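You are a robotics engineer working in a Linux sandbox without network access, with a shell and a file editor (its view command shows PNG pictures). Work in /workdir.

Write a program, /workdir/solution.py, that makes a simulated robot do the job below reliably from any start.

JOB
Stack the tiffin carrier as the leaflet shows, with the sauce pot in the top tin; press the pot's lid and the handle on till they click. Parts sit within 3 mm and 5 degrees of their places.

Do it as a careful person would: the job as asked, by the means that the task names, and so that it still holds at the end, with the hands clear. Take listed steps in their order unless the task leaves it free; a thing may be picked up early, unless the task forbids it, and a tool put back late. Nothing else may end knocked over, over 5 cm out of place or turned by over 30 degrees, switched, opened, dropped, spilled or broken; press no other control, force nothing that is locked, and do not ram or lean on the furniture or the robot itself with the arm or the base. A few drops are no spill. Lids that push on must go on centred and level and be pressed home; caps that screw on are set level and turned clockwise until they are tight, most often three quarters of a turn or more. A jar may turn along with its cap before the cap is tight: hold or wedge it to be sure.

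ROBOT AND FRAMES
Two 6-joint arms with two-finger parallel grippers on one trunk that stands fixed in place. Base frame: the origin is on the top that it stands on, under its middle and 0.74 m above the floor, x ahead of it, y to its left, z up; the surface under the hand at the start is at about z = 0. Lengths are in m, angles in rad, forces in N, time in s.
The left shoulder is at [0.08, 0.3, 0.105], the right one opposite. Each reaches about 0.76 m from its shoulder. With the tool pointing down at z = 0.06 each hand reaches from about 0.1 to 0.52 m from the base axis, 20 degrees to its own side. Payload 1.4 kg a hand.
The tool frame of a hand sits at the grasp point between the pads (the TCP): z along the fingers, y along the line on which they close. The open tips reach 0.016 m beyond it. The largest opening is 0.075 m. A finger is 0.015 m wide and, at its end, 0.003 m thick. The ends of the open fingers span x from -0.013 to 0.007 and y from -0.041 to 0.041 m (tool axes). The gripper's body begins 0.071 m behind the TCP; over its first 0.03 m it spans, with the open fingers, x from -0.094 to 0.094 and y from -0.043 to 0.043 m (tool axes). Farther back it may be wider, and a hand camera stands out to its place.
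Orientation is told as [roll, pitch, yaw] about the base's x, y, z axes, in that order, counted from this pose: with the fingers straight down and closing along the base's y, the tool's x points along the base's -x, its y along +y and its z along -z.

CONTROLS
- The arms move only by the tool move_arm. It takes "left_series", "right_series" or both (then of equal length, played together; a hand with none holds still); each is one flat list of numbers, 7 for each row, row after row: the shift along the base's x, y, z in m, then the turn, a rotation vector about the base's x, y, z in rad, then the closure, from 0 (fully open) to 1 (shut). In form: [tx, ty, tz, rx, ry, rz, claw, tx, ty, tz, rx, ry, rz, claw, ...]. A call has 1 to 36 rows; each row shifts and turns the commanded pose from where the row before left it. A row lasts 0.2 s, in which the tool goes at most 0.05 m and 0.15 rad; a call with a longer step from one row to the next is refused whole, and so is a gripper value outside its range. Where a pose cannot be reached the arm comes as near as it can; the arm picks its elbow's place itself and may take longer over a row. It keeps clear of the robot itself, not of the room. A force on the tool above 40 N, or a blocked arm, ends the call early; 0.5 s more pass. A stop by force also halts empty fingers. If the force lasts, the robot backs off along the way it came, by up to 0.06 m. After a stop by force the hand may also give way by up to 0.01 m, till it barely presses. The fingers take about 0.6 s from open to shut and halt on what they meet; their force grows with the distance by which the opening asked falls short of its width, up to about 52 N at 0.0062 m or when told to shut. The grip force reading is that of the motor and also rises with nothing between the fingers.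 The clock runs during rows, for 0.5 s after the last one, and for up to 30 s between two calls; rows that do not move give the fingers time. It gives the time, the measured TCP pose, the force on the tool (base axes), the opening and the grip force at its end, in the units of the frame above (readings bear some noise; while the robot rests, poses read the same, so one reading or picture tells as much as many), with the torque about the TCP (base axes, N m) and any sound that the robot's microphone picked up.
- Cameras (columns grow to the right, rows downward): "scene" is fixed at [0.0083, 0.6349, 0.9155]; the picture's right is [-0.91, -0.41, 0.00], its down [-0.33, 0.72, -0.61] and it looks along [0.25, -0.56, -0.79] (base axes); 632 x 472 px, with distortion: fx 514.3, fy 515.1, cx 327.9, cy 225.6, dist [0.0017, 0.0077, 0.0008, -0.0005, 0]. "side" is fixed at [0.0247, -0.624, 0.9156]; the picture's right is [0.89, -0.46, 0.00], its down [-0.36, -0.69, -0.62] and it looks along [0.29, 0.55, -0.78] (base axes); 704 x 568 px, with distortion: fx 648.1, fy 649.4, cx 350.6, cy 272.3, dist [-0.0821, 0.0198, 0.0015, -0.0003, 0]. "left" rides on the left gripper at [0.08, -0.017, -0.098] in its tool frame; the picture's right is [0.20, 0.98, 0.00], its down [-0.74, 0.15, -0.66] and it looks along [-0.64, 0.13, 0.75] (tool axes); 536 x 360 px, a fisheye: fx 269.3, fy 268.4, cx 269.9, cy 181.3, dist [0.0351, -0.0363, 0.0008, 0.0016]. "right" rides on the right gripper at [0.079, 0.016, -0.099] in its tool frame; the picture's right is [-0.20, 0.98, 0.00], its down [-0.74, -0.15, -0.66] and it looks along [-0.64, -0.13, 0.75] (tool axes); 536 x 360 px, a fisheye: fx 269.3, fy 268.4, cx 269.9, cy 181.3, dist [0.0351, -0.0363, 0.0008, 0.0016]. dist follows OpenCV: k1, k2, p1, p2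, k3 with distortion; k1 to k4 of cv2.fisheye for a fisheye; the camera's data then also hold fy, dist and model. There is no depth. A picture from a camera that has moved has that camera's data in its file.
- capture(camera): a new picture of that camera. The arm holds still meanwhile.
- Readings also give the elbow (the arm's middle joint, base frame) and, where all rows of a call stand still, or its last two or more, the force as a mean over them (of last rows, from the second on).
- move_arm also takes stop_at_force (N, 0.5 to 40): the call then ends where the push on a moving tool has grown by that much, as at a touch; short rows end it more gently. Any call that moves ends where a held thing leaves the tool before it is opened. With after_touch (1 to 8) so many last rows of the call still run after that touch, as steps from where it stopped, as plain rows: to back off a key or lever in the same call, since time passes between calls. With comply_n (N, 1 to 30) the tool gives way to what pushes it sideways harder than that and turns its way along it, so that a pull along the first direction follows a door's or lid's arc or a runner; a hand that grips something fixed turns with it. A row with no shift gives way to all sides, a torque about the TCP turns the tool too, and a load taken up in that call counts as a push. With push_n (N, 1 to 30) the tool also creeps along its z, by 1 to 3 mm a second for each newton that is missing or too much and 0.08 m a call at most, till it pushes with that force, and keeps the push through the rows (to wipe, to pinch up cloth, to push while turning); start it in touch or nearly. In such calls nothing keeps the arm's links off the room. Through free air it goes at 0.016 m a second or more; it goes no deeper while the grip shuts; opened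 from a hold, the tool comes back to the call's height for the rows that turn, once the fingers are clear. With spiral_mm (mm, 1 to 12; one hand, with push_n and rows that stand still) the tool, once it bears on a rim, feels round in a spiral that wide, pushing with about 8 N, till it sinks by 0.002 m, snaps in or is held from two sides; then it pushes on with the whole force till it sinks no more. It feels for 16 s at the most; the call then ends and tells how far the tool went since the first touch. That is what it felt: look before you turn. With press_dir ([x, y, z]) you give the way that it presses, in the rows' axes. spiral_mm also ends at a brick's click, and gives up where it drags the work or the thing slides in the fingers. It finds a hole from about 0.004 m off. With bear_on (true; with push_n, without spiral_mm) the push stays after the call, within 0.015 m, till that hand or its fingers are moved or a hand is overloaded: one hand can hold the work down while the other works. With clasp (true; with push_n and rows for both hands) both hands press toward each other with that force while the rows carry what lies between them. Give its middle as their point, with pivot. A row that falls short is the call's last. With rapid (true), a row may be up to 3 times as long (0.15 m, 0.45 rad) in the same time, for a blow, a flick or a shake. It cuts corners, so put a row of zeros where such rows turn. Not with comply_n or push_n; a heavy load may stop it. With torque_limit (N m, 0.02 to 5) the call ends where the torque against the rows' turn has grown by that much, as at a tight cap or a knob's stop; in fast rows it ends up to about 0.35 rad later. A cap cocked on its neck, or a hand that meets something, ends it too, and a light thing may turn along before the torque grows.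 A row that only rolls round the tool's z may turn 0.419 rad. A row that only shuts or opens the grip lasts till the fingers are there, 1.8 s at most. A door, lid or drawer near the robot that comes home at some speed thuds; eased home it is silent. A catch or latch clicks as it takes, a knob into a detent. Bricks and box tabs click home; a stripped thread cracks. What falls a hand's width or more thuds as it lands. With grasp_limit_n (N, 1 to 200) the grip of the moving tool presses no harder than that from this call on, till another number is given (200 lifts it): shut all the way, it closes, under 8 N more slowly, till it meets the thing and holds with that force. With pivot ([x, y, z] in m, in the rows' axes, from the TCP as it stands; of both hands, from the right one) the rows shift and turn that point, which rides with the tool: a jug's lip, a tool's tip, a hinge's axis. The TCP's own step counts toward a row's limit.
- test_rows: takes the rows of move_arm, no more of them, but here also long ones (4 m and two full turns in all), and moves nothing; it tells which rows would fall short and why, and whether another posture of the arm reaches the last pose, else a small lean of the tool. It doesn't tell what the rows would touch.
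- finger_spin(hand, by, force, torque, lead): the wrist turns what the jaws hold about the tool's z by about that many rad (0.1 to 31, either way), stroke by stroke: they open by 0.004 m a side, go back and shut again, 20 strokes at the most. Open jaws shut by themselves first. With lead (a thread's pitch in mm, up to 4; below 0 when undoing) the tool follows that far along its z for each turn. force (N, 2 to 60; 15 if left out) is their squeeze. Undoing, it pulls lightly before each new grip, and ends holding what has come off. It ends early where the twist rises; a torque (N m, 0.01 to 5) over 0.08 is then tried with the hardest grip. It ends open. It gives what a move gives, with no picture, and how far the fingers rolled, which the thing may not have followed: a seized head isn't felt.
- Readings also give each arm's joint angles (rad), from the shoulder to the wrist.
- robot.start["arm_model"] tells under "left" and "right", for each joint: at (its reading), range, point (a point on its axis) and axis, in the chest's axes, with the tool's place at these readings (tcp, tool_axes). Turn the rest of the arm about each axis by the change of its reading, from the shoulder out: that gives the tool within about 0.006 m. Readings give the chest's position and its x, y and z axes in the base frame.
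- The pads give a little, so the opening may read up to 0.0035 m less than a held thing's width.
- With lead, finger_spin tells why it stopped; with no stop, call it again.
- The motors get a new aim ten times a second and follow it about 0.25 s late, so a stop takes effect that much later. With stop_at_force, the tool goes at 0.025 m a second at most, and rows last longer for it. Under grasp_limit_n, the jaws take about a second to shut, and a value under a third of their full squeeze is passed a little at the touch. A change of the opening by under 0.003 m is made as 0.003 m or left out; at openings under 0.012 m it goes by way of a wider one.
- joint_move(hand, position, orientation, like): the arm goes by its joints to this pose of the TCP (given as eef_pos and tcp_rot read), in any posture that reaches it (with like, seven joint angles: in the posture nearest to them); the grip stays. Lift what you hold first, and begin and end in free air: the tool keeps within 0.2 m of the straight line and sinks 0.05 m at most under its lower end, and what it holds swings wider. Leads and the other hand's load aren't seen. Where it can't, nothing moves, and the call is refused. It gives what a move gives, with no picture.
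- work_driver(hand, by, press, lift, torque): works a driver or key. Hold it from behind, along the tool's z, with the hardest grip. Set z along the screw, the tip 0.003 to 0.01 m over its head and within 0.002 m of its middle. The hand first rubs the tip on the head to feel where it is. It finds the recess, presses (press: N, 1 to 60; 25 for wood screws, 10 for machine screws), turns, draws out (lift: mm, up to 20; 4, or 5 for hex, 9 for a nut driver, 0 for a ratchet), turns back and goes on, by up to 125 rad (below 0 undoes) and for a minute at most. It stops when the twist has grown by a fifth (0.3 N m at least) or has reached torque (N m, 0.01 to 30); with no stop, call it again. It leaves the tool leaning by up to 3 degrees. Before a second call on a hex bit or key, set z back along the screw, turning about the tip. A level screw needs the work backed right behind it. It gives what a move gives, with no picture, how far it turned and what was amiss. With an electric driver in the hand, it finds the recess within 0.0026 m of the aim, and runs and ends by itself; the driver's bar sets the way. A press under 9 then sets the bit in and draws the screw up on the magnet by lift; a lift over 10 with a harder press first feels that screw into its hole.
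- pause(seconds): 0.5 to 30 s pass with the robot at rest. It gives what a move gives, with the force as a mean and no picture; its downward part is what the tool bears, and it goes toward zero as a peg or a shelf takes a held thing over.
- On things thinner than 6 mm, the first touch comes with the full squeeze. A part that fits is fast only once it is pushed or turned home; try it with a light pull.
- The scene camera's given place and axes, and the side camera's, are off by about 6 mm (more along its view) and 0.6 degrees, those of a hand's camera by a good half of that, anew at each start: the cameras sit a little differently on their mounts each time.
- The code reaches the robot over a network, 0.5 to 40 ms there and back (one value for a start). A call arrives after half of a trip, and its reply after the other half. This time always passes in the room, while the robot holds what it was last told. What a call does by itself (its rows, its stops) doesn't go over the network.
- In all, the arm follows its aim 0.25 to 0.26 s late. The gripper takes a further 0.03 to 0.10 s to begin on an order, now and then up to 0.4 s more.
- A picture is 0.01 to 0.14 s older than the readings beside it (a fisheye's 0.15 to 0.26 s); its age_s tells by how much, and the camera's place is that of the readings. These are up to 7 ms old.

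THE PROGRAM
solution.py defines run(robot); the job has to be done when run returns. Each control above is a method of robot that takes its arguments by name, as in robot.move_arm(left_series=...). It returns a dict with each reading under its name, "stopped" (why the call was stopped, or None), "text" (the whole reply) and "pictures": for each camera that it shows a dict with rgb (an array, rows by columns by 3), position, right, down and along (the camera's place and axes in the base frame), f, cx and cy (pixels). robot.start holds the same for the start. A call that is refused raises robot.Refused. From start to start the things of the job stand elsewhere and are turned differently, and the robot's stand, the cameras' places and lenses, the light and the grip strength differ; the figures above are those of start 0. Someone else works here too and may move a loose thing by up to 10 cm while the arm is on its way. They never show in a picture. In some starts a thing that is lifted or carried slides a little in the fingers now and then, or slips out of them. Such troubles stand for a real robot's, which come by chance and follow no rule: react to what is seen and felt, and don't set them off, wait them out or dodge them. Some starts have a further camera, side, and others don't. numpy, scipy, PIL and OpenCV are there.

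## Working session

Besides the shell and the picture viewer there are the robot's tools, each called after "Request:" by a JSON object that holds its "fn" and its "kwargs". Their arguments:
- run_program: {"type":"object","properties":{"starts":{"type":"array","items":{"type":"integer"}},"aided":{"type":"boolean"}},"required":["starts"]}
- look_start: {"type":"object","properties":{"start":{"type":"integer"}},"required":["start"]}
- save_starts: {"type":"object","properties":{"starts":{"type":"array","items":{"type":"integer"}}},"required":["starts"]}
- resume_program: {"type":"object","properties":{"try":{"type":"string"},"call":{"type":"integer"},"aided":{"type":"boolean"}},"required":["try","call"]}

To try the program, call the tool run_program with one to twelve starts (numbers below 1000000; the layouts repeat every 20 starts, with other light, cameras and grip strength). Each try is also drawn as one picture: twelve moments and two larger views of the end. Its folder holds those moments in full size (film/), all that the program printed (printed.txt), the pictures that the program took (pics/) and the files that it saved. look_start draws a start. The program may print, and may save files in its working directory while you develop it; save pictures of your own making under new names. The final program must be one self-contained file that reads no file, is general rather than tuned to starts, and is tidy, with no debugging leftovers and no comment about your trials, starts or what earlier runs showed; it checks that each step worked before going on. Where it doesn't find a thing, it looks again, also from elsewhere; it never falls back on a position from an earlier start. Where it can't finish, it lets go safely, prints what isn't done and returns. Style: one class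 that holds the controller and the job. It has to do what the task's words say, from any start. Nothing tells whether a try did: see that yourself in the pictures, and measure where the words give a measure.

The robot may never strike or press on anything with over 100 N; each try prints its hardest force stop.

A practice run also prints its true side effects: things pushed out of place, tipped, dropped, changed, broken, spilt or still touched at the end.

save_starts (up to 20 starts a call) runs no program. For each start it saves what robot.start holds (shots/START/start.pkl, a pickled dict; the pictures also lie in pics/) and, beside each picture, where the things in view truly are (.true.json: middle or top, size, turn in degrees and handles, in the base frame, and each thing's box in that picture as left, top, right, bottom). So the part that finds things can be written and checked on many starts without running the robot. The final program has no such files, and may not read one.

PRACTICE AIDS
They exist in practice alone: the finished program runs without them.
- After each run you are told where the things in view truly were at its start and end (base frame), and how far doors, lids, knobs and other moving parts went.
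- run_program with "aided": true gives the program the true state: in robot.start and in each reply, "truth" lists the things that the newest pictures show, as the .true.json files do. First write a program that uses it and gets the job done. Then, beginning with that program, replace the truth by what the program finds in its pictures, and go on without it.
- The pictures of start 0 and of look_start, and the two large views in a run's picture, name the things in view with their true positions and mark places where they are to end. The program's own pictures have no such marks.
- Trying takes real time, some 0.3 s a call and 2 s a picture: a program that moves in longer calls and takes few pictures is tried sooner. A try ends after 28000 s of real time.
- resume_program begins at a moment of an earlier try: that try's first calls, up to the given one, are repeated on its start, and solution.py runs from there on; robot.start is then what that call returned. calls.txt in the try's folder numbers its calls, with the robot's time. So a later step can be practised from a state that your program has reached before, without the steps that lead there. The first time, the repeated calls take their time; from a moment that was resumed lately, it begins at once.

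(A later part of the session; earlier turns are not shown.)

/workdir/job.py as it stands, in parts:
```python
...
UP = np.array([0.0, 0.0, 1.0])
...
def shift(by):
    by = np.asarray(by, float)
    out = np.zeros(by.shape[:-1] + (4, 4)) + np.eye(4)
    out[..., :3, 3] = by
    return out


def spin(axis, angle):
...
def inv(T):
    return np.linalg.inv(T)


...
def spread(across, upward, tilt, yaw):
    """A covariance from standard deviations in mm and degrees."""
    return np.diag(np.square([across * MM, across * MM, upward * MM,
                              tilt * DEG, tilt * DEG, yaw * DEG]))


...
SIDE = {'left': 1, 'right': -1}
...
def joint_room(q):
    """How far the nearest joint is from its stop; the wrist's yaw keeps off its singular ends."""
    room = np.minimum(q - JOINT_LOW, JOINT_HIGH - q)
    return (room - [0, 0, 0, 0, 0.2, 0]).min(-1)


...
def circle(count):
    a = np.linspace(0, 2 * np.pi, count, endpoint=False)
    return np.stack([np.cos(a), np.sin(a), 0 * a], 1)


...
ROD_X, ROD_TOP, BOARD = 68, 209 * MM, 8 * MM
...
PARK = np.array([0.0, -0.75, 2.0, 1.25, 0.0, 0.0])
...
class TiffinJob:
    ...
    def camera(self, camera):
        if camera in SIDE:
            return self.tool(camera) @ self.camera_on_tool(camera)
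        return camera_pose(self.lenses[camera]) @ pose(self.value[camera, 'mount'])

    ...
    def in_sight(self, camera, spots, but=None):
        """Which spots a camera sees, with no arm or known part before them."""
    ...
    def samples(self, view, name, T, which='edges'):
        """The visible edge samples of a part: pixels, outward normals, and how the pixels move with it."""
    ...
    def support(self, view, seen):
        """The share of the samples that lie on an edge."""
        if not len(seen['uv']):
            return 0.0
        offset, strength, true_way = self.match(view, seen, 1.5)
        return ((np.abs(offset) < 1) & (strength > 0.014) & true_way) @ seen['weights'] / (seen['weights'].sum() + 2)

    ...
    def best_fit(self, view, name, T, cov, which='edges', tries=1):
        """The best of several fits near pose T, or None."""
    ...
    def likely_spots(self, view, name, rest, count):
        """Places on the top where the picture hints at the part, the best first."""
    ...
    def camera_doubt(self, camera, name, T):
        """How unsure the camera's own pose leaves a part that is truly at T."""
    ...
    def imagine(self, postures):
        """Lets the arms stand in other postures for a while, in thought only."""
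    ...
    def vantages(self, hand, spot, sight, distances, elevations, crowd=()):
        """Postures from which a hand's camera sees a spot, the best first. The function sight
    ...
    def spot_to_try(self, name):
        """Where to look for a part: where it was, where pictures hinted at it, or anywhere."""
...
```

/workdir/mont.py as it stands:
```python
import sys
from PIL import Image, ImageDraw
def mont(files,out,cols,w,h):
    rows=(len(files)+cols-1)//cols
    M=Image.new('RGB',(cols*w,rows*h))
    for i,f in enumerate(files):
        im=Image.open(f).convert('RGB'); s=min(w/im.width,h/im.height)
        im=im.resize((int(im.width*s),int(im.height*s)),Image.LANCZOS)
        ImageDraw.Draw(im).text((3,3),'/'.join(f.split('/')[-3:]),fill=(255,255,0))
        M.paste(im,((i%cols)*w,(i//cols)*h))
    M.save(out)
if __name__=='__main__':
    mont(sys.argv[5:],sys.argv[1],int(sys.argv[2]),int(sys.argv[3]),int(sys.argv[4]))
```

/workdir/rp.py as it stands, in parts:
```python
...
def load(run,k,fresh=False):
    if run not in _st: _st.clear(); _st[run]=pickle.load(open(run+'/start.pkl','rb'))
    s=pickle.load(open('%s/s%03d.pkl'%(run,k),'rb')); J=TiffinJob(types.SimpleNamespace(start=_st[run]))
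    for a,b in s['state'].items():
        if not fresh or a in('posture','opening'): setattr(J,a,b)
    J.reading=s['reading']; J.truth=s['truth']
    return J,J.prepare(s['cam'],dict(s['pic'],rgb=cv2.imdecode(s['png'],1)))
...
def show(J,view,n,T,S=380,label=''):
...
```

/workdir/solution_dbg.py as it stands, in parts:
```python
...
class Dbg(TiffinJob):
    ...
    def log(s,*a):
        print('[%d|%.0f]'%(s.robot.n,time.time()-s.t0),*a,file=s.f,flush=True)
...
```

Request:
{"fn": "run_program", "kwargs": {"starts": [320,331,332,333,334,335,336,337], "aided": true}}

```text
start 320: the program ran to its end; ended at 1518 s after 934 calls; force stops 0; side effects: none; picture: runs/024_start320/film.png
truly, at the start (base frame, m): green tiffin tin middle [0.45, -0.392, 0.031], turned 4.0 degrees; yellow tiffin tin middle [0.196, 0.04, 0.031], turned 124.0 degrees; blue tiffin tin middle [0.214, -0.206, 0.031], turned 107.0 degrees; pink tiffin tin middle [0.494, 0.386, 0.03], turned -26.0 degrees; white sauce pot middle [0.314, 0.426, 0.02], turned 136.0 degrees; cream tiffin cover middle [0.42, 0.165, 0.022], turned -90.0 degrees; red pot lid middle [0.405, -0.259, 0.016], turned 136.0 degrees; tiffin handle middle [0.403, -0.16, 0.037], turned 0.0 degrees; tiffin frame middle [0.355, 0.0, 0.113], turned -90.0 degrees; grey drying board middle [0.335, 0.0, 0.004], turned -90.0 degrees; tiffin carrier leaflet middle [0.587, 0.0, 0.133], turned -90.0 degrees; label feeder middle [0.271, -0.65, 0.038], turned -90.0 degrees; delivery label middle [0.245, -0.65, 0.075], turned -90.0 degrees
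truly, at the end (base frame, m): green tiffin tin middle [0.355, 0.001, 0.035], turned 90.0 degrees; yellow tiffin tin middle [0.356, 0.001, 0.076], turned 90.0 degrees; blue tiffin tin middle [0.356, 0.0, 0.117], turned -90.0 degrees; pink tiffin tin middle [0.356, 0.0, 0.158], turned -90.0 degrees; white sauce pot middle [0.355, 0.001, 0.155], turned -23.0 degrees; cream tiffin cover middle [0.356, 0.0, 0.19], turned -113.0 degrees; red pot lid middle [0.355, 0.001, 0.166], turned -171.0 degrees; tiffin handle middle [0.355, 0.0, 0.234], turned 90.0 degrees; tiffin frame middle [0.355, 0.0, 0.113], turned -90.0 degrees; delivery label middle [0.245, -0.65, 0.075], turned -90.0 degrees; grey drying board middle [0.335, 0.0, 0.004], turned -90.0 degrees; label feeder middle [0.271, -0.65, 0.038], turned -90.0 degrees; prawn dumpling pack middle [0.075, -0.665, 0.02], turned -87.0 degrees
The tiffin carrier is stacked and closed.
[486|812] TROUBLE the pink part does not line up
[503|852] SETDOWN
[741|1355]    ! move_arm {'heard': 'snap'}
[914|1687]    ! move_arm {'heard': 'snap'}
934 calls

start 331: the program ran to its end; ended at 1304 s after 834 calls; force stops 0; side effects: none; picture: runs/024_start331/film.png
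truly, at the start (base frame, m): green tiffin tin middle [0.405, -0.23, 0.031], turned 104.0 degrees; yellow tiffin tin middle [0.188, 0.176, 0.031], turned -3.0 degrees; blue tiffin tin middle [0.22, -0.138, 0.031], turned 18.0 degrees; pink tiffin tin middle [0.496, 0.398, 0.03], turned 30.0 degrees; white sauce pot middle [0.346, 0.37, 0.022], turned -135.0 degrees; cream tiffin cover middle [0.42, 0.215, 0.022], turned -90.0 degrees; red pot lid middle [0.31, -0.374, 0.015], turned 4.0 degrees; tiffin handle middle [0.403, -0.11, 0.037], turned 0.0 degrees; tiffin frame middle [0.355, 0.05, 0.113], turned -90.0 degrees; grey drying board middle [0.335, 0.05, 0.004], turned -90.0 degrees; tiffin carrier leaflet middle [0.59, 0.052, 0.133], turned -90.0 degrees; label feeder middle [0.271, -0.6, 0.038], turned -90.0 degrees; delivery label middle [0.245, -0.6, 0.075], turned -90.0 degrees
truly, at the end (base frame, m): green tiffin tin middle [0.356, 0.051, 0.035], turned 90.0 degrees; yellow tiffin tin middle [0.356, 0.051, 0.076], turned -90.0 degrees; blue tiffin tin middle [0.356, 0.05, 0.117], turned 90.0 degrees; pink tiffin tin middle [0.355, 0.051, 0.158], turned -90.0 degrees; white sauce pot middle [0.354, 0.051, 0.155], turned 164.0 degrees; cream tiffin cover middle [0.354, 0.051, 0.19], turned -117.0 degrees; tiffin handle middle [0.355, 0.05, 0.234], turned 90.0 degrees; tiffin frame middle [0.355, 0.05, 0.113], turned -90.0 degrees; delivery label middle [0.245, -0.6, 0.075], turned -90.0 degrees; grey drying board middle [0.335, 0.05, 0.004], turned -90.0 degrees; label feeder middle [0.271, -0.6, 0.038], turned -90.0 degrees; prawn dumpling pack middle [0.075, -0.615, 0.02], turned -87.0 degrees; chicken dumpling pack middle [-0.025, -0.615, 0.02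], turned -87.0 degrees
truly, parts that move: brown carton left top flap turns from 90 (shut) to 0 (open) degrees: 0 at the start, 0 to 0 on the way, 0 at the end
The tiffin carrier is stacked and closed.
[188|289] TROUBLE the yellow part slipped out of the fingers
[651|1136]    ! move_arm {'heard': 'snap'}
[817|1484]    ! move_arm {'heard': 'snap'}
834 calls

start 332: the program ran to its end; ended at 1558 s after 1089 calls; force stops 0; side effects: none; picture: runs/024_start332/film.png
truly, at the start (base frame, m): green tiffin tin middle [0.46, -0.249, 0.031], turned 23.0 degrees; yellow tiffin tin middle [0.159, 0.154, 0.028], turned -101.0 degrees; blue tiffin tin middle [0.21, -0.125, 0.031], turned 126.0 degrees; pink tiffin tin middle [0.389, 0.45, 0.031], turned -98.0 degrees; white sauce pot middle [0.276, 0.493, 0.022], turned -41.0 degrees; cream tiffin cover middle [0.393, 0.264, 0.022], turned 7.0 degrees; red pot lid middle [0.265, -0.304, 0.016], turned -137.0 degrees; tiffin handle middle [0.403, -0.06, 0.037], turned 0.0 degrees; tiffin frame middle [0.355, 0.1, 0.113], turned -90.0 degrees; grey drying board middle [0.335, 0.1, 0.004], turned -90.0 degrees; tiffin carrier leaflet middle [0.587, 0.1, 0.133], turned -90.0 degrees; label feeder middle [0.271, -0.55, 0.038], turned -90.0 degrees; delivery label middle [0.245, -0.55, 0.075], turned -90.0 degrees; prawn dumpling pack middle [0.075, -0.565, 0.02], turned -87.0 degrees
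truly, at the end (base frame, m): green tiffin tin middle [0.356, 0.101, 0.035], turned 90.0 degrees; yellow tiffin tin middle [0.355, 0.101, 0.076], turned -90.0 degrees; blue tiffin tin middle [0.356, 0.101, 0.117], turned 90.0 degrees; pink tiffin tin middle [0.355, 0.101, 0.158], turned -90.0 degrees; white sauce pot middle [0.356, 0.101, 0.155], turned -94.0 degrees; cream tiffin cover middle [0.357, 0.101, 0.19], turned -15.0 degrees; red pot lid middle [0.356, 0.101, 0.166], turned -43.0 degrees; tiffin handle middle [0.355, 0.1, 0.234], turned 90.0 degrees; delivery label middle [0.245, -0.55, 0.075], turned -90.0 degrees; label feeder middle [0.271, -0.55, 0.038], turned -90.0 degrees; tiffin frame middle [0.355, 0.1, 0.113], turned -90.0 degrees; grey drying board middle [0.335, 0.1, 0.004], turned -90.0 degrees; prawn dumpling pack middle [0.075, -0.565, 0.02], turned -87.0 degrees; chicken dumpling pack middle [-0.025, -0.565, 0.02], turned -87.0 degrees; tiffin carrier leaflet middle [0.587, 0.1, 0.133], turned -90.0 degrees
truly, parts that move: brown carton left top flap turns from 90 (shut) to 0 (open) degrees: 0 at the start, 0 to 0 on the way, 0 at the end
The tiffin carrier is stacked and closed.
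[192|317] SETDOWN
[870|1418]    ! move_arm {'heard': 'snap'}
[1069|1772]    ! move_arm {'heard': 'snap'}
1089 calls

start 333: the program ran to its end; ended at 1295 s after 823 calls; force stops 0; side effects: none; picture: runs/024_start333/film.png
truly, at the start (base frame, m): green tiffin tin middle [0.528, -0.313, 0.031], turned -141.0 degrees; yellow tiffin tin middle [0.254, 0.253, 0.031], turned 31.0 degrees; blue tiffin tin middle [0.239, -0.031, 0.031], turned 46.0 degrees; pink tiffin tin middle [0.532, 0.441, 0.031], turned 85.0 degrees; white sauce pot middle [0.351, 0.482, 0.019], turned 78.0 degrees; cream tiffin cover middle [0.457, 0.215, 0.022], turned 1.0 degrees; red pot lid middle [0.341, -0.341, 0.016], turned -166.0 degrees; tiffin handle middle [0.453, -0.11, 0.037], turned 0.0 degrees; tiffin frame middle [0.405, 0.05, 0.113], turned -90.0 degrees; grey drying board middle [0.385, 0.05, 0.004], turned -90.0 degrees; label feeder middle [0.321, -0.6, 0.038], turned -90.0 degrees; delivery label middle [0.295, -0.6, 0.075], turned -90.0 degrees; tiffin carrier leaflet middle [0.637, 0.05, 0.133], turned -90.0 degrees; prawn dumpling pack middle [0.125, -0.615, 0.02], turned -87.0 degrees
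truly, at the end (base frame, m): green tiffin tin middle [0.405, 0.051, 0.035], turned -90.0 degrees; yellow tiffin tin middle [0.405, 0.051, 0.076], turned -90.0 degrees; blue tiffin tin middle [0.405, 0.051, 0.117], turned 89.0 degrees; pink tiffin tin middle [0.404, 0.05, 0.158], turned 90.0 degrees; white sauce pot middle [0.404, 0.05, 0.155], turned -22.0 degrees; cream tiffin cover middle [0.403, 0.051, 0.19], turned -22.0 degrees; red pot lid middle [0.404, 0.05, 0.166], turned -77.0 degrees; tiffin handle middle [0.404, 0.051, 0.234], turned -91.0 degrees; delivery label middle [0.295, -0.6, 0.075], turned -90.0 degrees; label feeder middle [0.321, -0.6, 0.038], turned -90.0 degrees; tiffin frame middle [0.404, 0.051, 0.113], turned -90.0 degrees; grey drying board middle [0.385, 0.05, 0.004], turned -90.0 degrees; prawn dumpling pack middle [0.125, -0.615, 0.02], turned -87.0 degrees; chicken dumpling pack middle [0.025, -0.615, 0.02], turned -87.0 degrees
The tiffin carrier is stacked and closed.
[416|721] TROUBLE the pink part does not go down into its place
[632|1189]    ! move_arm {'heard': 'snap'}
[797|1539]    ! move_arm {'heard': 'snap'}
823 calls

start 334: the program ran to its end; ended at 1451 s after 971 calls; force stops 0; side effects: none; picture: runs/024_start334/film.png
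truly, at the start (base frame, m): green tiffin tin middle [0.505, -0.409, 0.031], turned 57.0 degrees; yellow tiffin tin middle [0.249, 0.218, 0.031], turned 44.0 degrees; blue tiffin tin middle [0.235, -0.11, 0.031], turned 49.0 degrees; pink tiffin tin middle [0.486, 0.332, 0.031], turned 126.0 degrees; white sauce pot middle [0.334, 0.389, 0.022], turned -172.0 degrees; cream tiffin cover middle [0.47, 0.165, 0.022], turned -90.0 degrees; red pot lid middle [0.351, -0.423, 0.015], turned -16.0 degrees; tiffin handle middle [0.413, -0.182, 0.019], turned -56.0 degrees; tiffin frame middle [0.405, 0.0, 0.113], turned -90.0 degrees; grey drying board middle [0.385, 0.0, 0.004], turned -90.0 degrees; label feeder middle [0.321, -0.65, 0.038], turned -90.0 degrees; delivery label middle [0.295, -0.65, 0.075], turned -90.0 degrees; tiffin carrier leaflet middle [0.637, 0.0, 0.133], turned -90.0 degrees
truly, at the end (base frame, m): green tiffin tin middle [0.406, 0.0, 0.035], turned 90.0 degrees; yellow tiffin tin middle [0.405, 0.0, 0.076], turned -89.0 degrees; blue tiffin tin middle [0.405, 0.0, 0.117], turned 91.0 degrees; pink tiffin tin middle [0.405, -0.001, 0.158], turned 91.0 degrees; white sauce pot middle [0.404, -0.002, 0.155], turned 148.0 degrees; cream tiffin cover middle [0.406, -0.001, 0.19], turned -120.0 degrees; red pot lid middle [0.404, -0.002, 0.166], turned 141.0 degrees; tiffin handle middle [0.405, 0.0, 0.234], turned 91.0 degrees; delivery label middle [0.295, -0.65, 0.075], turned -90.0 degrees; tiffin frame middle [0.405, 0.0, 0.113], turned -90.0 degrees; grey drying board middle [0.385, 0.0, 0.004], turned -90.0 degrees; label feeder middle [0.321, -0.65, 0.038], turned -90.0 degrees; prawn dumpling pack middle [0.125, -0.665, 0.02], turned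 -87.0 degrees
truly, parts that move: brown carton left top flap turns from 90 (shut) to 0 (open) degrees: 0 at the start, 0 to 0 on the way, 0 at the end
The tiffin carrier is stacked and closed.
[775|1329]    ! move_arm {'heard': 'snap'}
[951|1652]    ! move_arm {'heard': 'snap'}
971 calls

start 335: the program ran to its end; ended at 1431 s after 930 calls; force stops 0; side effects: none; picture: runs/024_start335/film.png
truly, at the start (base frame, m): green tiffin tin middle [0.453, -0.316, 0.031], turned 83.0 degrees; yellow tiffin tin middle [0.236, 0.198, 0.031], turned -113.0 degrees; blue tiffin tin middle [0.235, -0.118, 0.031], turned -50.0 degrees; pink tiffin tin middle [0.519, 0.347, 0.031], turned 147.0 degrees; white sauce pot middle [0.339, 0.386, 0.022], turned 47.0 degrees; cream tiffin cover middle [0.439, 0.167, 0.022], turned -16.0 degrees; red pot lid middle [0.315, -0.339, 0.016], turned 90.0 degrees; tiffin handle middle [0.453, -0.16, 0.037], turned 0.0 degrees; tiffin frame middle [0.405, 0.0, 0.113], turned -90.0 degrees; grey drying board middle [0.385, 0.0, 0.004], turned -90.0 degrees; label feeder middle [0.321, -0.65, 0.038], turned -90.0 degrees; delivery label middle [0.295, -0.65, 0.075], turned -90.0 degrees; tiffin carrier leaflet middle [0.637, 0.0, 0.133], turned -90.0 degrees
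truly, at the end (base frame, m): green tiffin tin middle [0.406, 0.001, 0.035], turned 90.0 degrees; yellow tiffin tin middle [0.405, 0.0, 0.076], turned -90.0 degrees; blue tiffin tin middle [0.405, -0.001, 0.117], turned -90.0 degrees; pink tiffin tin middle [0.406, 0.0, 0.158], turned 90.0 degrees; white sauce pot middle [0.405, 0.0, 0.155], turned -42.0 degrees; cream tiffin cover middle [0.406, 0.001, 0.19], turned -36.0 degrees; red pot lid middle [0.405, 0.0, 0.166], turned 160.0 degrees; tiffin handle middle [0.405, 0.0, 0.234], turned -90.0 degrees; delivery label middle [0.295, -0.65, 0.075], turned -90.0 degrees; tiffin frame middle [0.405, 0.0, 0.113], turned -90.0 degrees; grey drying board middle [0.385, 0.0, 0.004], turned -90.0 degrees; label feeder middle [0.321, -0.65, 0.038], turned -90.0 degrees; prawn dumpling pack middle [0.125, -0.665, 0.02], turned -87.0 degrees
truly, parts that move: brown carton left top flap turns from 90 (shut) to 0 (open) degrees: 0 at the start, 0 to 0 on the way, 0 at the end; brown carton front top flap turns from 90 (shut) to 0 (open) degrees: 0 at the start, 0 to 0 on the way, 0 at the end
The tiffin carrier is stacked and closed.
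[64|111] TROUBLE the green part is not where it was
[301|466] TROUBLE the yellow part does not line up
[728|1271]    ! move_arm {'heard': 'snap'}
[907|1608]    ! move_arm {'heard': 'snap'}
[922|1646] TROUBLE the handle part is not seen at the stack
930 calls

start 336: the program ran to its end; ended at 178 s after 65 calls; force stops 0; side effects: none; picture: runs/024_start336/film.png
truly, at the start (base frame, m): green tiffin tin middle [0.531, -0.345, 0.031], turned -146.0 degrees; yellow tiffin tin middle [0.222, 0.219, 0.03], turned -39.0 degrees; blue tiffin tin middle [0.222, -0.036, 0.03], turned 159.0 degrees; pink tiffin tin middle [0.538, 0.327, 0.031], turned -36.0 degrees; white sauce pot middle [0.359, 0.358, 0.022], turned 29.0 degrees; cream tiffin cover middle [0.47, 0.165, 0.022], turned -90.0 degrees; red pot lid middle [0.378, -0.276, 0.016], turned -164.0 degrees; tiffin handle middle [0.5, -0.085, 0.019], turned 93.0 degrees; tiffin frame middle [0.405, 0.0, 0.113], turned -90.0 degrees; grey drying board middle [0.385, 0.0, 0.004], turned -90.0 degrees; label feeder middle [0.321, -0.65, 0.038], turned -90.0 degrees; delivery label middle [0.295, -0.65, 0.075], turned -90.0 degrees; tiffin carrier leaflet middle [0.637, 0.0, 0.133], turned -90.0 degrees
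truly, at the end (base frame, m): green tiffin tin middle [0.531, -0.345, 0.031], turned -146.0 degrees; yellow tiffin tin middle [0.222, 0.219, 0.03], turned -39.0 degrees; blue tiffin tin middle [0.222, -0.036, 0.03], turned 159.0 degrees; pink tiffin tin middle [0.538, 0.327, 0.031], turned -36.0 degrees; white sauce pot middle [0.359, 0.358, 0.022], turned 29.0 degrees; cream tiffin cover middle [0.47, 0.165, 0.022], turned -90.0 degrees; red pot lid middle [0.378, -0.276, 0.016], turned -164.0 degrees; tiffin handle middle [0.5, -0.085, 0.019], turned 93.0 degrees; tiffin frame middle [0.405, 0.0, 0.113], turned -90.0 degrees; grey drying board middle [0.385, 0.0, 0.004], turned -90.0 degrees
Stopped, because the frame part is not to be found.
The right arm could not be drawn back.
Not in place: green, yellow, blue, pink, pot, lid, cover, handle.

65 calls

start 337: the program ran to its end; ended at 1042 s after 601 calls; force stops 0; side effects: tiffin pot is still touched; picture: runs/024_start337/film.png
truly, at the start (base frame, m): green tiffin tin middle [0.485, -0.315, 0.031], turned -173.0 degrees; yellow tiffin tin middle [0.3, 0.2, 0.031], turned -95.0 degrees; blue tiffin tin middle [0.222, -0.14, 0.03], turned 79.0 degrees; pink tiffin tin middle [0.47, 0.383, 0.031], turned 162.0 degrees; white sauce pot middle [0.318, 0.328, 0.022], turned 150.0 degrees; cream tiffin cover middle [0.47, 0.165, 0.022], turned -90.0 degrees; red pot lid middle [0.315, -0.412, 0.016], turned -74.0 degrees; tiffin handle middle [0.374, -0.153, 0.019], turned -149.0 degrees; tiffin frame middle [0.405, 0.0, 0.113], turned -90.0 degrees; grey drying board middle [0.385, 0.0, 0.004], turned -90.0 degrees; tiffin carrier leaflet middle [0.639, 0.012, 0.133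], turned -90.0 degrees; label feeder middle [0.321, -0.65, 0.038], turned -90.0 degrees; delivery label middle [0.295, -0.65, 0.075], turned -90.0 degrees
truly, at the end (base frame, m): green tiffin tin middle [0.406, 0.0, 0.035], turned -90.0 degrees; yellow tiffin tin middle [0.406, -0.001, 0.076], turned -90.0 degrees; blue tiffin tin middle [0.405, 0.0, 0.117], turned 91.0 degrees; pink tiffin tin middle [0.405, 0.0, 0.158], turned 90.0 degrees; white sauce pot middle [0.35, 0.244, 0.088], turned 10.0 degrees; cream tiffin cover middle [0.47, 0.165, 0.022], turned -90.0 degrees; red pot lid middle [0.315, -0.412, 0.016], turned -74.0 degrees; tiffin handle middle [0.374, -0.152, 0.019], turned -150.0 degrees; tiffin frame middle [0.405, 0.0, 0.113], turned -90.0 degrees; grey drying board middle [0.385, 0.0, 0.004], turned -90.0 degrees; tiffin carrier leaflet middle [0.639, 0.012, 0.133], turned -90.0 degrees
Stopped, because the left arm finds no clear way.
The right arm could not be drawn back.
The left arm could not be drawn back.
Not in place: pot, lid, cover, handle.
[141|233] TROUBLE the green part is not seen at the stack
[462|754]    ! move_arm {'stopped': 'stopped in row 32 (left hand): the held thing left th
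[465|756] TROUBLE the pot part slipped out of the fingers
[502|820] SETDOWN
[567|927] SETDOWN
[567|931] TROUBLE the right arm finds no clear way
[568|937] SETDOWN
[568|943] TROUBLE the right arm finds no clear way
[574|967] SETDOWN
[583|997] TROUBLE the right arm finds no clear way
[588|1017] SETDOWN
[591|1038] TROUBLE the right arm finds no clear way
[598|1062] SETDOWN
[598|1064] TROUBLE the left arm finds no clear way
601 calls
```

```bash
cd /workdir && cut -c1-140 runs/024_start336/log.txt | head -70; ls runs/024_start336/o*.jpg | wc -l
```

```text
[5|9] PIC 1 scene
[6|12] PIC 2 side
[6|14] route left 2 0.0s
[9|19] PIC 3 left
[9|22]      NEW cover sup 0.97 sh 0.98 e[-0.7 -5.1 -0.2] t2/0
[9|22]      NEW pot sup 0.88 sh 0.68 e[ -7.2 -14.6   1.1] t3/0
[9|26] route left 2 0.0s
[12|30] PIC 4 left
[12|30]      pot sup 0.89 sh 0.49 sur 4 e[-5.4 -9.1  3.8] t1/0
[12|30]      cover sup 0.97 sh 0.98 sur 4 e[-6.1 -4.6 -3.3] t2/0
[12|32] route left 1 0.0s
[14|36] route right 1 0.0s
[17|39] PIC 5 right
[17|40]      NEW lid sup 0.95 sh 1.00 e[13.5  4.5 -0.1] t2/0
[17|41] route right 2 0.1s
[20|46] PIC 6 right
[20|50] FIND frame
[20|50] route right 1 0.0s
[23|54] route right 4 0.5s
[27|63] PIC 7 right
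[27|63]      NEW green sup 0.80 sh 0.77 e[  2.6 -10.7  -1.2] y0.2 t3/0
[27|65] route right 3 0.2s
[31|73] PIC 8 scene
[32|75] PIC 9 side
[32|76] route left 1 0.0s
[35|79] PIC 10 left
[35|79]      NEW yellow sup 0.75 sh 0.79 e[-4.8 -2.6  0.4] y0.7 t7/9
[35|80] route left 1 0.0s
[37|82] route left 1 0.0s
[41|87] PIC 11 left
[41|87]      pot sup 0.80 sh 0.37 sur 1 e[ -6.4 -10.3   3.4] t1/0
[41|87]      NEW blue sup 0.73 sh 0.76 e[-6.5 -6.2  1.9] y-0.7 t8/9
[41|88] route left 1 0.0s
[45|93] PIC 12 scene
[46|94] PIC 13 side
[46|94] route right 2 0.1s
[49|99] PIC 14 right
[49|100]      blue sup 0.73 sh 0.74 sur 2 e[-0.8 -3.3  3.8] y-0.1 t8/9
[49|100]      yellow sup 0.77 sh 0.48 sur 5 e[-1.2 -6.  -0.2] y-0.1 t8/9
[49|101] route right 2 0.0s
[51|106] route right 4 0.3s
[56|113] PIC 15 right
[56|113]      green sup 0.77 sh 0.34 sur 5 e[-4.2 -7.2 -1.7] y-0.1 t2/0
[56|114] route right 2 0.2s
[58|119]    ! move_arm {'right hand out of reach, approached as far as the arm can': "row 4 (row 4: the arm can't take that pose from this p
[62|123] PIC 16 scene
[63|124] PIC 17 side
[64|139] PIC 18 scene
[65|141] PIC 19 side
19
```

```bash
cd /workdir && grep "out of reach" runs/024_start336/log.txt | cut -c1-700; R=runs/024_start336; python mont.py v/a.png 4 450 320 $R/o001.jpg $R/o003.jpg $R/o004.jpg $R/o006.jpg $R/o010.jpg $R/o011.jpg $R/o014.jpg $R/o015.jpg $R/o016.jpg $R/o017.jpg; export OMP_NUM_THREADS=1; python - <<'E'
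from rp import *
for k in (15,16):
    J,v=load('runs/024_start336',k); print(J.posture, J.reading['right_joint angles'],J.reading['right_eef_pos'],J.reading['right_tcp_rot'], joint_room(J.posture['right']))
E
```

```text
[58|119]    ! move_arm {'right hand out of reach, approached as far as the arm can': "row 4 (row 4: the arm can't take that pose from this posture; short by 0.019 m and 0.07 rad)"}
{'left': array([ 0.00337736, -0.74900031,  2.00275784,  1.24784327,  0.00401693,
        0.00270899]), 'right': array([-0.44581623,  0.45608899,  0.98463702,  0.74454922, -0.66636842,
        1.1123909 ])} [-0.445, 0.456, 0.0, 0.984, 0.745, 0.904, 1.112] [0.5756, -0.3981, 0.3134] [1.1, -0.042, -1.229] 0.5446370212055753
{'left': array([ 0.00337736, -0.74879621,  2.00225791,  1.2481391 ,  0.00401693,
        0.00270899]), 'right': array([ 2.59927921, -0.62004062,  1.84365326,  3.39802739,  0.51508445,
       -2.94598611])} [-0.557, -1.023, 0.0, 1.798, 0.888, 1.042, 0.194] [0.2202, -0.2922, 0.3972] [1.25, -1.318, -1.285] -1.8620273886760765
```

View /workdir/v/a.png

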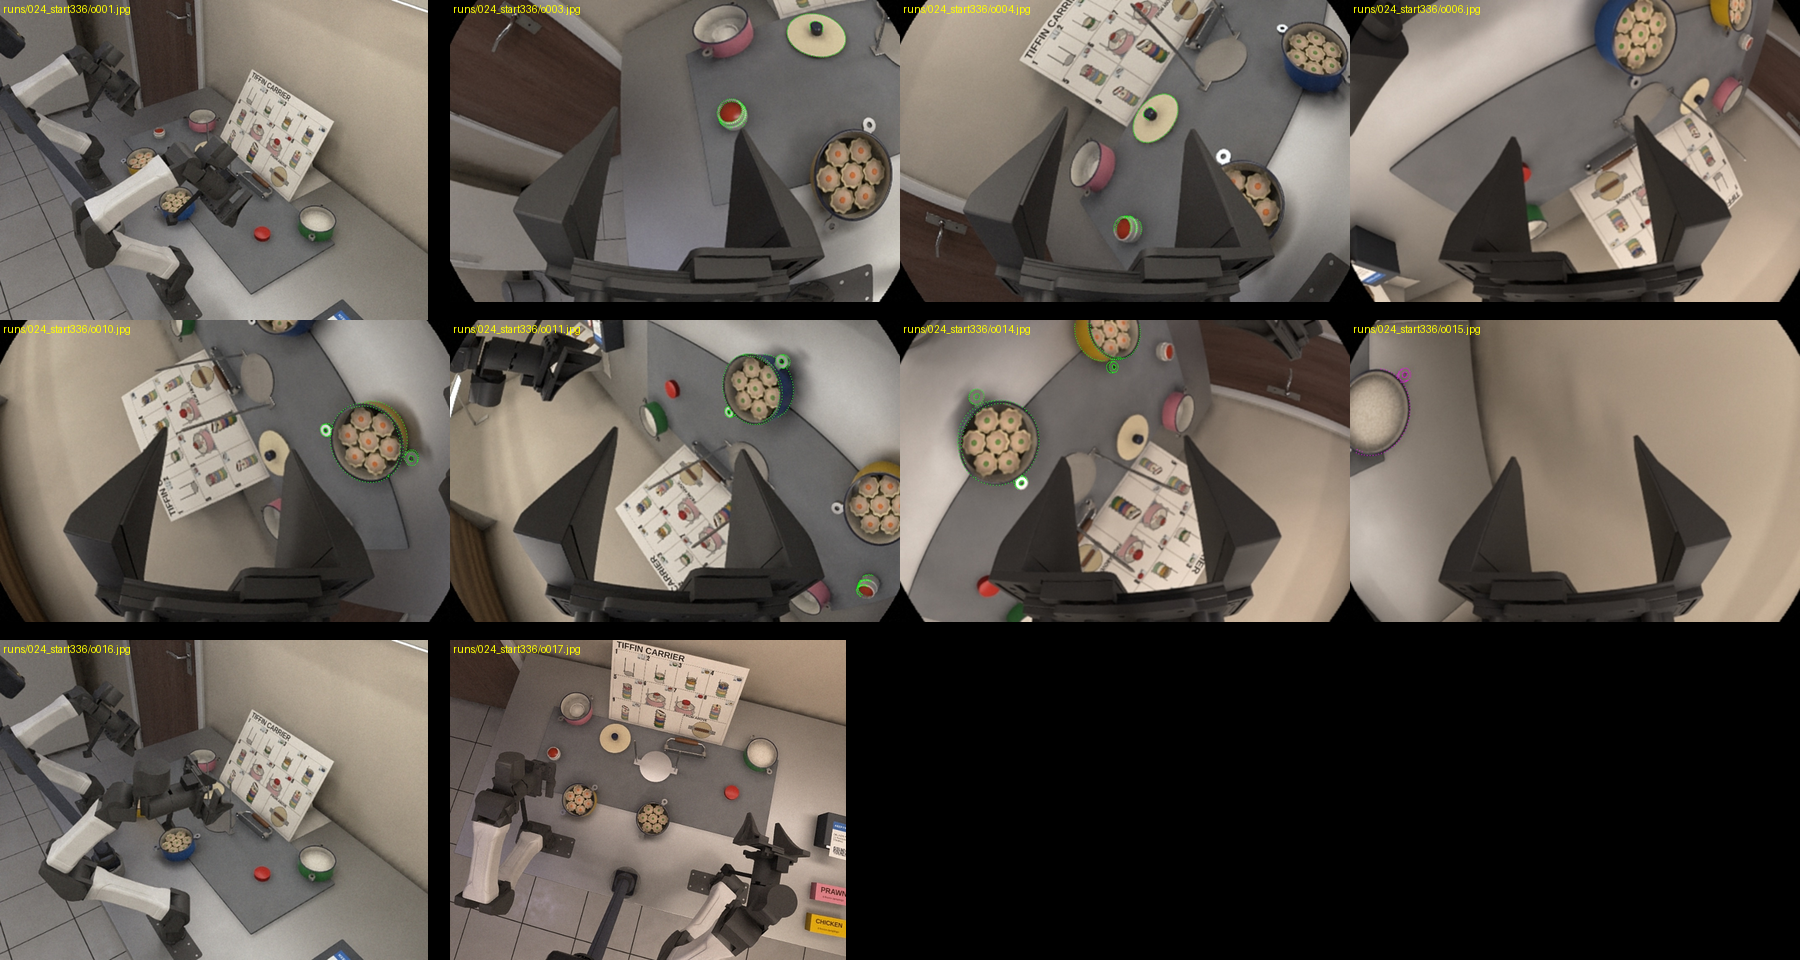

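```bash
cd /workdir && export OMP_NUM_THREADS=1; cat > t1.py <<'E'
from rp import *
ims=[]
for k in (1,2,3,4,5,6,7,10,11,14,16,17):
    J,v=load('runs/024_start336',k)
    c=np.array([.405,0,BOARD]); cam=J.camera(v['camera'])
    sp=J.likely_spots(v,'frame',np.eye(4),3)
    T=inv(cam)@shift(c)@spin('z',np.pi/2)
    sh=J.samples(v,'frame',T)['share']
    f=J.best_fit(v,'frame',T,J.camera_doubt(v['camera'],'frame',cam@T)+spread(3,1,.5,3),tries=6) if sh>.3 else None
    print(k,v['camera'],'d %.2f sh %.2f'%(np.linalg.norm(T[:3,3]),sh),[tuple(((s-c)[:2]*1e3).round()) for s in sp],f and (round(f['support'],2),round(J.support(v,J.samples(v,'frame',f['pose'],'marks')),2),round(J.support(v,J.samples(v,'frame',f['pose'],'body')),2)))
    if f and v['camera'] in SIDE: ims.append(show(J,v,'frame',f['pose'],450,'%d %.2f'%(k,f['support'])))
cv2.imwrite('v/a.png',np.hstack(ims[:4])[...,::-1])
E
python t1.py | sed 's/np.float64//g'
```

```text
1 scene d 1.51 sh 0.14 [((127.0), (-348.0)), ((167.0), (-316.0)), ((171.0), (376.0))] None
2 side d 1.21 sh 0.98 [((-1.0), (4.0)), ((63.0), (168.0)), ((147.0), (344.0))] ((0.87), (0.8), (0.87))
3 left d 0.50 sh 0.02 [((63.0), (160.0)), ((167.0), (324.0)), ((-189.0), (196.0))] None
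4 left d 0.46 sh 0.77 [((-17.0), (-8.0)), ((143.0), (324.0)), ((263.0), (424.0))] ((0.82), (0.79), (0.85))
5 right d 0.54 sh 0.49 [((-185.0), (-68.0)), ((7.0), (-296.0)), ((-1.0), (-4.0))] ((0.8), (0.83), (0.77))
6 right d 0.46 sh 0.66 [((15.0), (4.0)), ((-125.0), (116.0)), ((-109.0), (-308.0))] ((0.68), (0.67), (0.72))
7 right d 0.52 sh 0.00 [((155.0), (-356.0)), ((163.0), (-556.0)), ((79.0), (-540.0))] None
10 left d 0.52 sh 0.98 [((-9.0), (0.0)), ((-173.0), (220.0)), ((-133.0), (356.0))] ((0.87), (0.88), (0.87))
11 left d 0.50 sh 0.58 [((-161.0), (-64.0)), ((19.0), (-284.0)), ((-233.0), (104.0))] ((0.84), (0.85), (0.78))
14 right d 0.45 sh 0.54 [((95.0), (188.0)), ((15.0), (12.0)), ((15.0), (396.0))] ((0.86), (0.85), (0.91))
16 scene d 1.51 sh 0.18 [((167.0), (-316.0)), ((-73.0), (72.0)), ((-117.0), (-372.0))] None
17 side d 1.21 sh 0.98 [((-1.0), (4.0)), ((147.0), (344.0)), ((-129.0), (504.0))] ((0.85), (0.76), (0.87))
```

View /workdir/v/a.png

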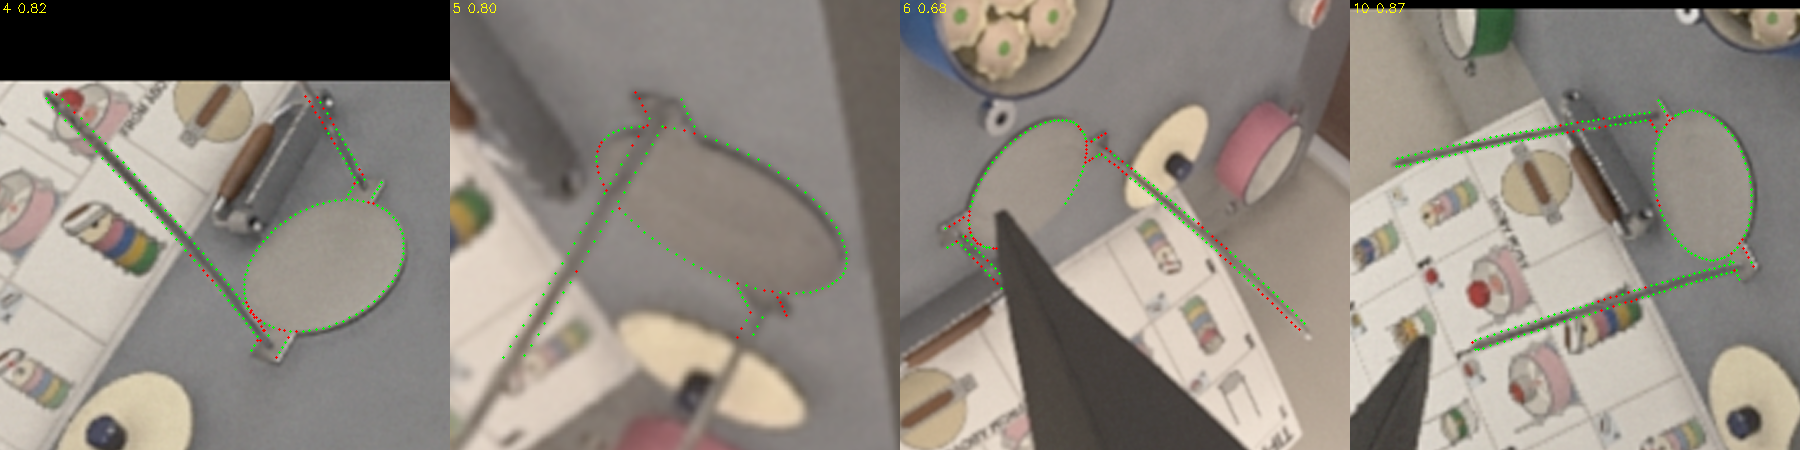

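```bash
cd /workdir && export OMP_NUM_THREADS=1; cat > t1.py <<'E'
from rp import *
H=[]
for k in range(1,7):
    J,v=load('runs/024_start336',k); H+=J.likely_spots(v,'frame',np.eye(4),3)[:2]
J,v=load('runs/024_start336',7); J.posture={h:PARK.copy() for h in SIDE}; J.hints['frame']=H
for i in range(4): print(J.spot_to_try('frame'))
for hand in SIDE:
  for y in (0,.05,.1):
    spot=np.array([.405,y,.008]); radius=.09
    ring = np.vstack([spot + UP * height + circle(12) * radius * share for share, height in ((0.4, 0.03), (1, 0), (1, 0.05))]); ring = np.vstack([ring, ring + UP * 0.2])
    V=J.vantages(hand,ring.mean(0),lambda:J.in_sight(hand,ring,'frame').mean(),(.23,.33),(35,62))
    out=[]
    for q in V[:3]:
        with J.imagine({hand:q}): out.append((round(J.in_sight(hand,ring,'frame').mean(),2),round(np.linalg.norm(J.camera(hand)[:3,3]-spot),2)))
    print(hand,y,len(V),out)
E
python t1.py | sed 's/np.float64//g'
```

```text
(array([4.04000000e-01, 5.55111512e-16, 8.00000000e-03]), 0.09)
(array([ 0.552, -0.332,  0.008]), 0.09)
(array([0.56 , 0.324, 0.008]), 0.09)
(array([ 0.22 , -0.068,  0.008]), 0.09)
left 0 1 [((0.96), (0.44))]
left 0.05 1 [((0.99), (0.41))]
left 0.1 1 [((0.75), (0.4))]
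right 0 0 []
right 0.05 0 []
right 0.1 0 []
```

```bash
cd /workdir && cat > lg.sh <<'E'
#!/bin/bash
# lg.sh run from to [part]: compact log between two call numbers
awk -v a=$2 -v b=$3 '{n=$0; sub(/^\[/,"",n); sub(/\|.*/,"",n); if(n+0>=a && n+0<=b) print}' runs/$1/log.txt | grep -E " ${4:-xxx} |PIC|FIND|TROUBLE|SETDOWN|GRASP|GAP|BLOCK|DONE|OBS|! move|off |${5:-xxxx}" | sed -E 's/\|[0-9]*\]/]/; s/  +/ /g' | cut -c1-${W:-150} | awk '{printf "%s%s", $0, (/PIC/? " " : "\n")}'
E
chmod +x lg.sh; ./lg.sh 024_start337 445 601 pot route
```

```text
[446] PIC 99 left [446] pot sup 0.93 sh 0.72 sur 3 e[-6.1 7. 2.2] t1/0
[451] PIC 100 left [451] pot sup 0.88 sh 0.71 sur 6 e[-5.8 6.9 2.1] t1/0
[455] GAP 0.0388 force 16 [ 0.5 -0.3 0. ]
[458] PIC 101 left [458] pot sup 0.85 sh 0.54 sur 5 e[-3.2 7.8 -0.2] t0/1
[458] route right 1 0.0s
[461] OBS ['right', 'left']
[461] route left 2 0.2s
[462] ! move_arm {'stopped': 'stopped in row 32 (left hand): the held thing left the tool; the commanded pose is now the measured one', 'heard': 'thud
[465] TROUBLE the pot part slipped out of the fingers
[465] FIND pot
[465] route right 1 0.0s
[469] route left 1 0.0s
[472] PIC 102 left [472] route left 1 0.0s
[475] PIC 103 left [475] route left 1 0.0s
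[479] PIC 104 scene [480] PIC 105 side [480] route left 2 0.0s
[483] PIC 106 left [483] NEW pot sup 0.88 sh 0.71 e[-4.8 5.9 -1.9] t176/180
[483] FIND pot
[483] route left 1 0.0s
[486] PIC 107 left [486] pot sup 0.84 sh 0.71 sur 3 e[-5.3 6. -1.5] t176/180
[486] GRASP pot left take 0.63 both -1.00 lean 130
[488] route left 2 0.1s
[492] PIC 108 left [492] pot sup 0.71 sh 0.71 sur 59 e[-8.3 4.2 -0.2] t179/180
[495] PIC 109 left [495] pot sup 0.84 sh 0.71 sur 6 e[-8.9 4. -0.4] t179/180
[499] GAP 0.0416 force 17 [0.1 0.2 0.8]
[502] PIC 110 left [502] pot sup 0.87 sh 0.56 sur 0 e[-8.9 4.3 -0.1] t178/180
[502] SETDOWN
[502] GRASP pot right take 0.38 both -1.00 lean 50
[502] GRASP pot left take 0.77 both -1.00 lean 55
[502] GRASP pot left take 0.50 both -1.00 lean 50
[502] GRASP pot left take 0.83 both -1.00 lean 50
[502] GRASP pot left take 0.65 both -1.00 lean 50
[502] GRASP pot left take 0.67 both -1.00 lean 60
[502] GRASP pot left take 0.75 both -1.00 lean 55
[502] GRASP pot left take 0.30 both -1.00 lean 50
[502] GRASP pot left take 0.45 both -1.00 lean 55
[502] GRASP pot left take 0.84 both -1.00 lean 60
[502] route left 2 0.3s
[524] FIND pot
[526] route left 1 0.0s
[529] PIC 111 left [529] pot sup 0.63 sh 0.71 sur 4 e[-7.2 5.1 2.6] t85/86
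[529] FIND pot
[529] route left 1 0.0s
[533] PIC 112 left [533] pot sup 0.91 sh 0.71 sur 3 e[-7.1 5.8 1.8] t85/86
[533] GRASP pot right take 0.81 both -1.00 lean 50
[533] route left 1 0.0s
[537] route right 2 0.7s
[542] PIC 113 right [542] pot sup 0.87 sh 0.71 sur 5 e[-7.3 5.8 2. ] t85/86
[550] PIC 114 right [550] pot sup 0.86 sh 0.71 sur 24 e[-7.2 5.7 2. ] t86/86
[564] GAP 0.0422 force 17 [ 0.5 -0.4 0.1]
[567] PIC 115 right [567] pot sup 0.79 sh 0.62 sur 1 e[-7.6 6. 2.1] t86/86
[567] SETDOWN
[567] GRASP pot right take 0.81 both 0.34 lean 30
[567] GRASP pot right take 0.91 both 0.34 lean 30
[567] TROUBLE the right arm finds no clear way
[568] PIC 116 right [568] pot sup 0.74 sh 0.63 sur 0 e[-7.6 6. 2.1] t85/86
[568] SETDOWN
[568] GRASP pot right take 0.88 both 0.25 lean 35
[568] GRASP pot right take 0.86 both 0.34 lean 30
[568] GRASP pot right take 0.92 both 0.34 lean 30
[568] GRASP pot right take 0.85 both 0.34 lean 30
[568] GRASP pot right take 0.88 both 0.34 lean 30
[568] TROUBLE the right arm finds no clear way
[568] route left 3 0.6s
[573] PIC 117 left [574] PIC 118 right [574] pot sup 0.76 sh 0.63 sur 1 e[-7.7 6.2 2. ] t85/86
[574] SETDOWN
[574] GRASP pot right take 0.87 both 0.35 lean 30
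[574] GRASP pot right take 0.90 both 0.35 lean 30
[574] GRASP pot right take 0.84 both 0.35 lean 30
[574] GRASP pot right take 0.80 both 0.35 lean 30
[574] route left 4 1.0s
[575] ! move_arm {'left hand out of reach, approached as far as the arm can': "row 19 (row 19: the arm can't take that pose from this posture; short b
[577] route left 2 0.1s
[583] TROUBLE the right arm finds no clear way
[583] route left 4 0.9s
[587] PIC 119 left [588] PIC 120 right [588] pot sup 0.77 sh 0.62 sur 1 e[-7.7 6.2 1.4] t85/86
[588] SETDOWN
[588] GRASP pot right take 0.89 both 0.35 lean 30
[588] route left 4 0.6s
[591] TROUBLE the right arm finds no clear way
[591] route left 3 1.2s
[592] ! move_arm {'left hand out of reach, approached as far as the arm can': 'row 23 (row 23: joint 4 at its end (1 is at the shoulder); short by 0.0
[598] PIC 121 right [598] pot sup 0.81 sh 0.63 sur 1 e[-7.6 6.3 1.6] t85/86
[598] SETDOWN
[598] GRASP pot right take 0.89 both 0.35 lean 30
[598] TROUBLE the left arm finds no clear way
[599] PIC 122 right [599] pot sup 0.82 sh 0.63 sur 14 e[-7.6 6.3 1.6] t84/86
[599] SETDOWN
[599] GRASP pot right take 0.75 both 0.35 lean 30
[599] GRASP pot right take 0.78 both 0.35 lean 30
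[599] GRASP pot right take 0.66 both 0.35 lean 30
[599] GRASP pot right take 0.77 both 0.35 lean 30
[599] TROUBLE the left arm finds no clear way
[600] PIC 123 right [600] pot sup 0.85 sh 0.63 sur 3 e[-7.6 6.3 1.6] t84/86
[600] SETDOWN
[600] GRASP pot right take 0.85 both 0.35 lean 30
[600] GRASP pot right take 0.80 both 0.35 lean 30
[600] GRASP pot right take 0.81 both 0.35 lean 30
[600] GRASP pot right take 0.92 both 0.35 lean 30
[600] TROUBLE the left arm finds no clear way
[601] PIC 124 right [601] pot sup 0.78 sh 0.63 sur 1 e[-6.6 6.3 1.6] t84/86
[601] SETDOWN
[601] GRASP pot right take 0.83 both 0.35 lean 30
[601] GRASP pot right take 0.85 both 0.35 lean 30
[601] GRASP pot right take 0.70 both 0.35 lean 30
[601] GRASP pot right take 0.75 both 0.35 lean 30
[601] TROUBLE the left arm finds no clear way
[601] SETDOWN
[601] GRASP pot right take 0.84 both 0.35 lean 30
[601] GRASP pot right take 0.92 both 0.35 lean 30
[601] GRASP pot right take 0.86 both 0.35 lean 30
[601] SETDOWN
[601] GRASP pot right take 0.86 both 0.35 lean 30
[601] GRASP pot right take 0.87 both 0.35 lean 30
[601] SETDOWN
[601] GRASP pot right take 0.86 both 0.35 lean 30
[601] GRASP pot right take 0.91 both 0.35 lean 30
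[601] GRASP pot right take 0.89 both 0.35 lean 30
```

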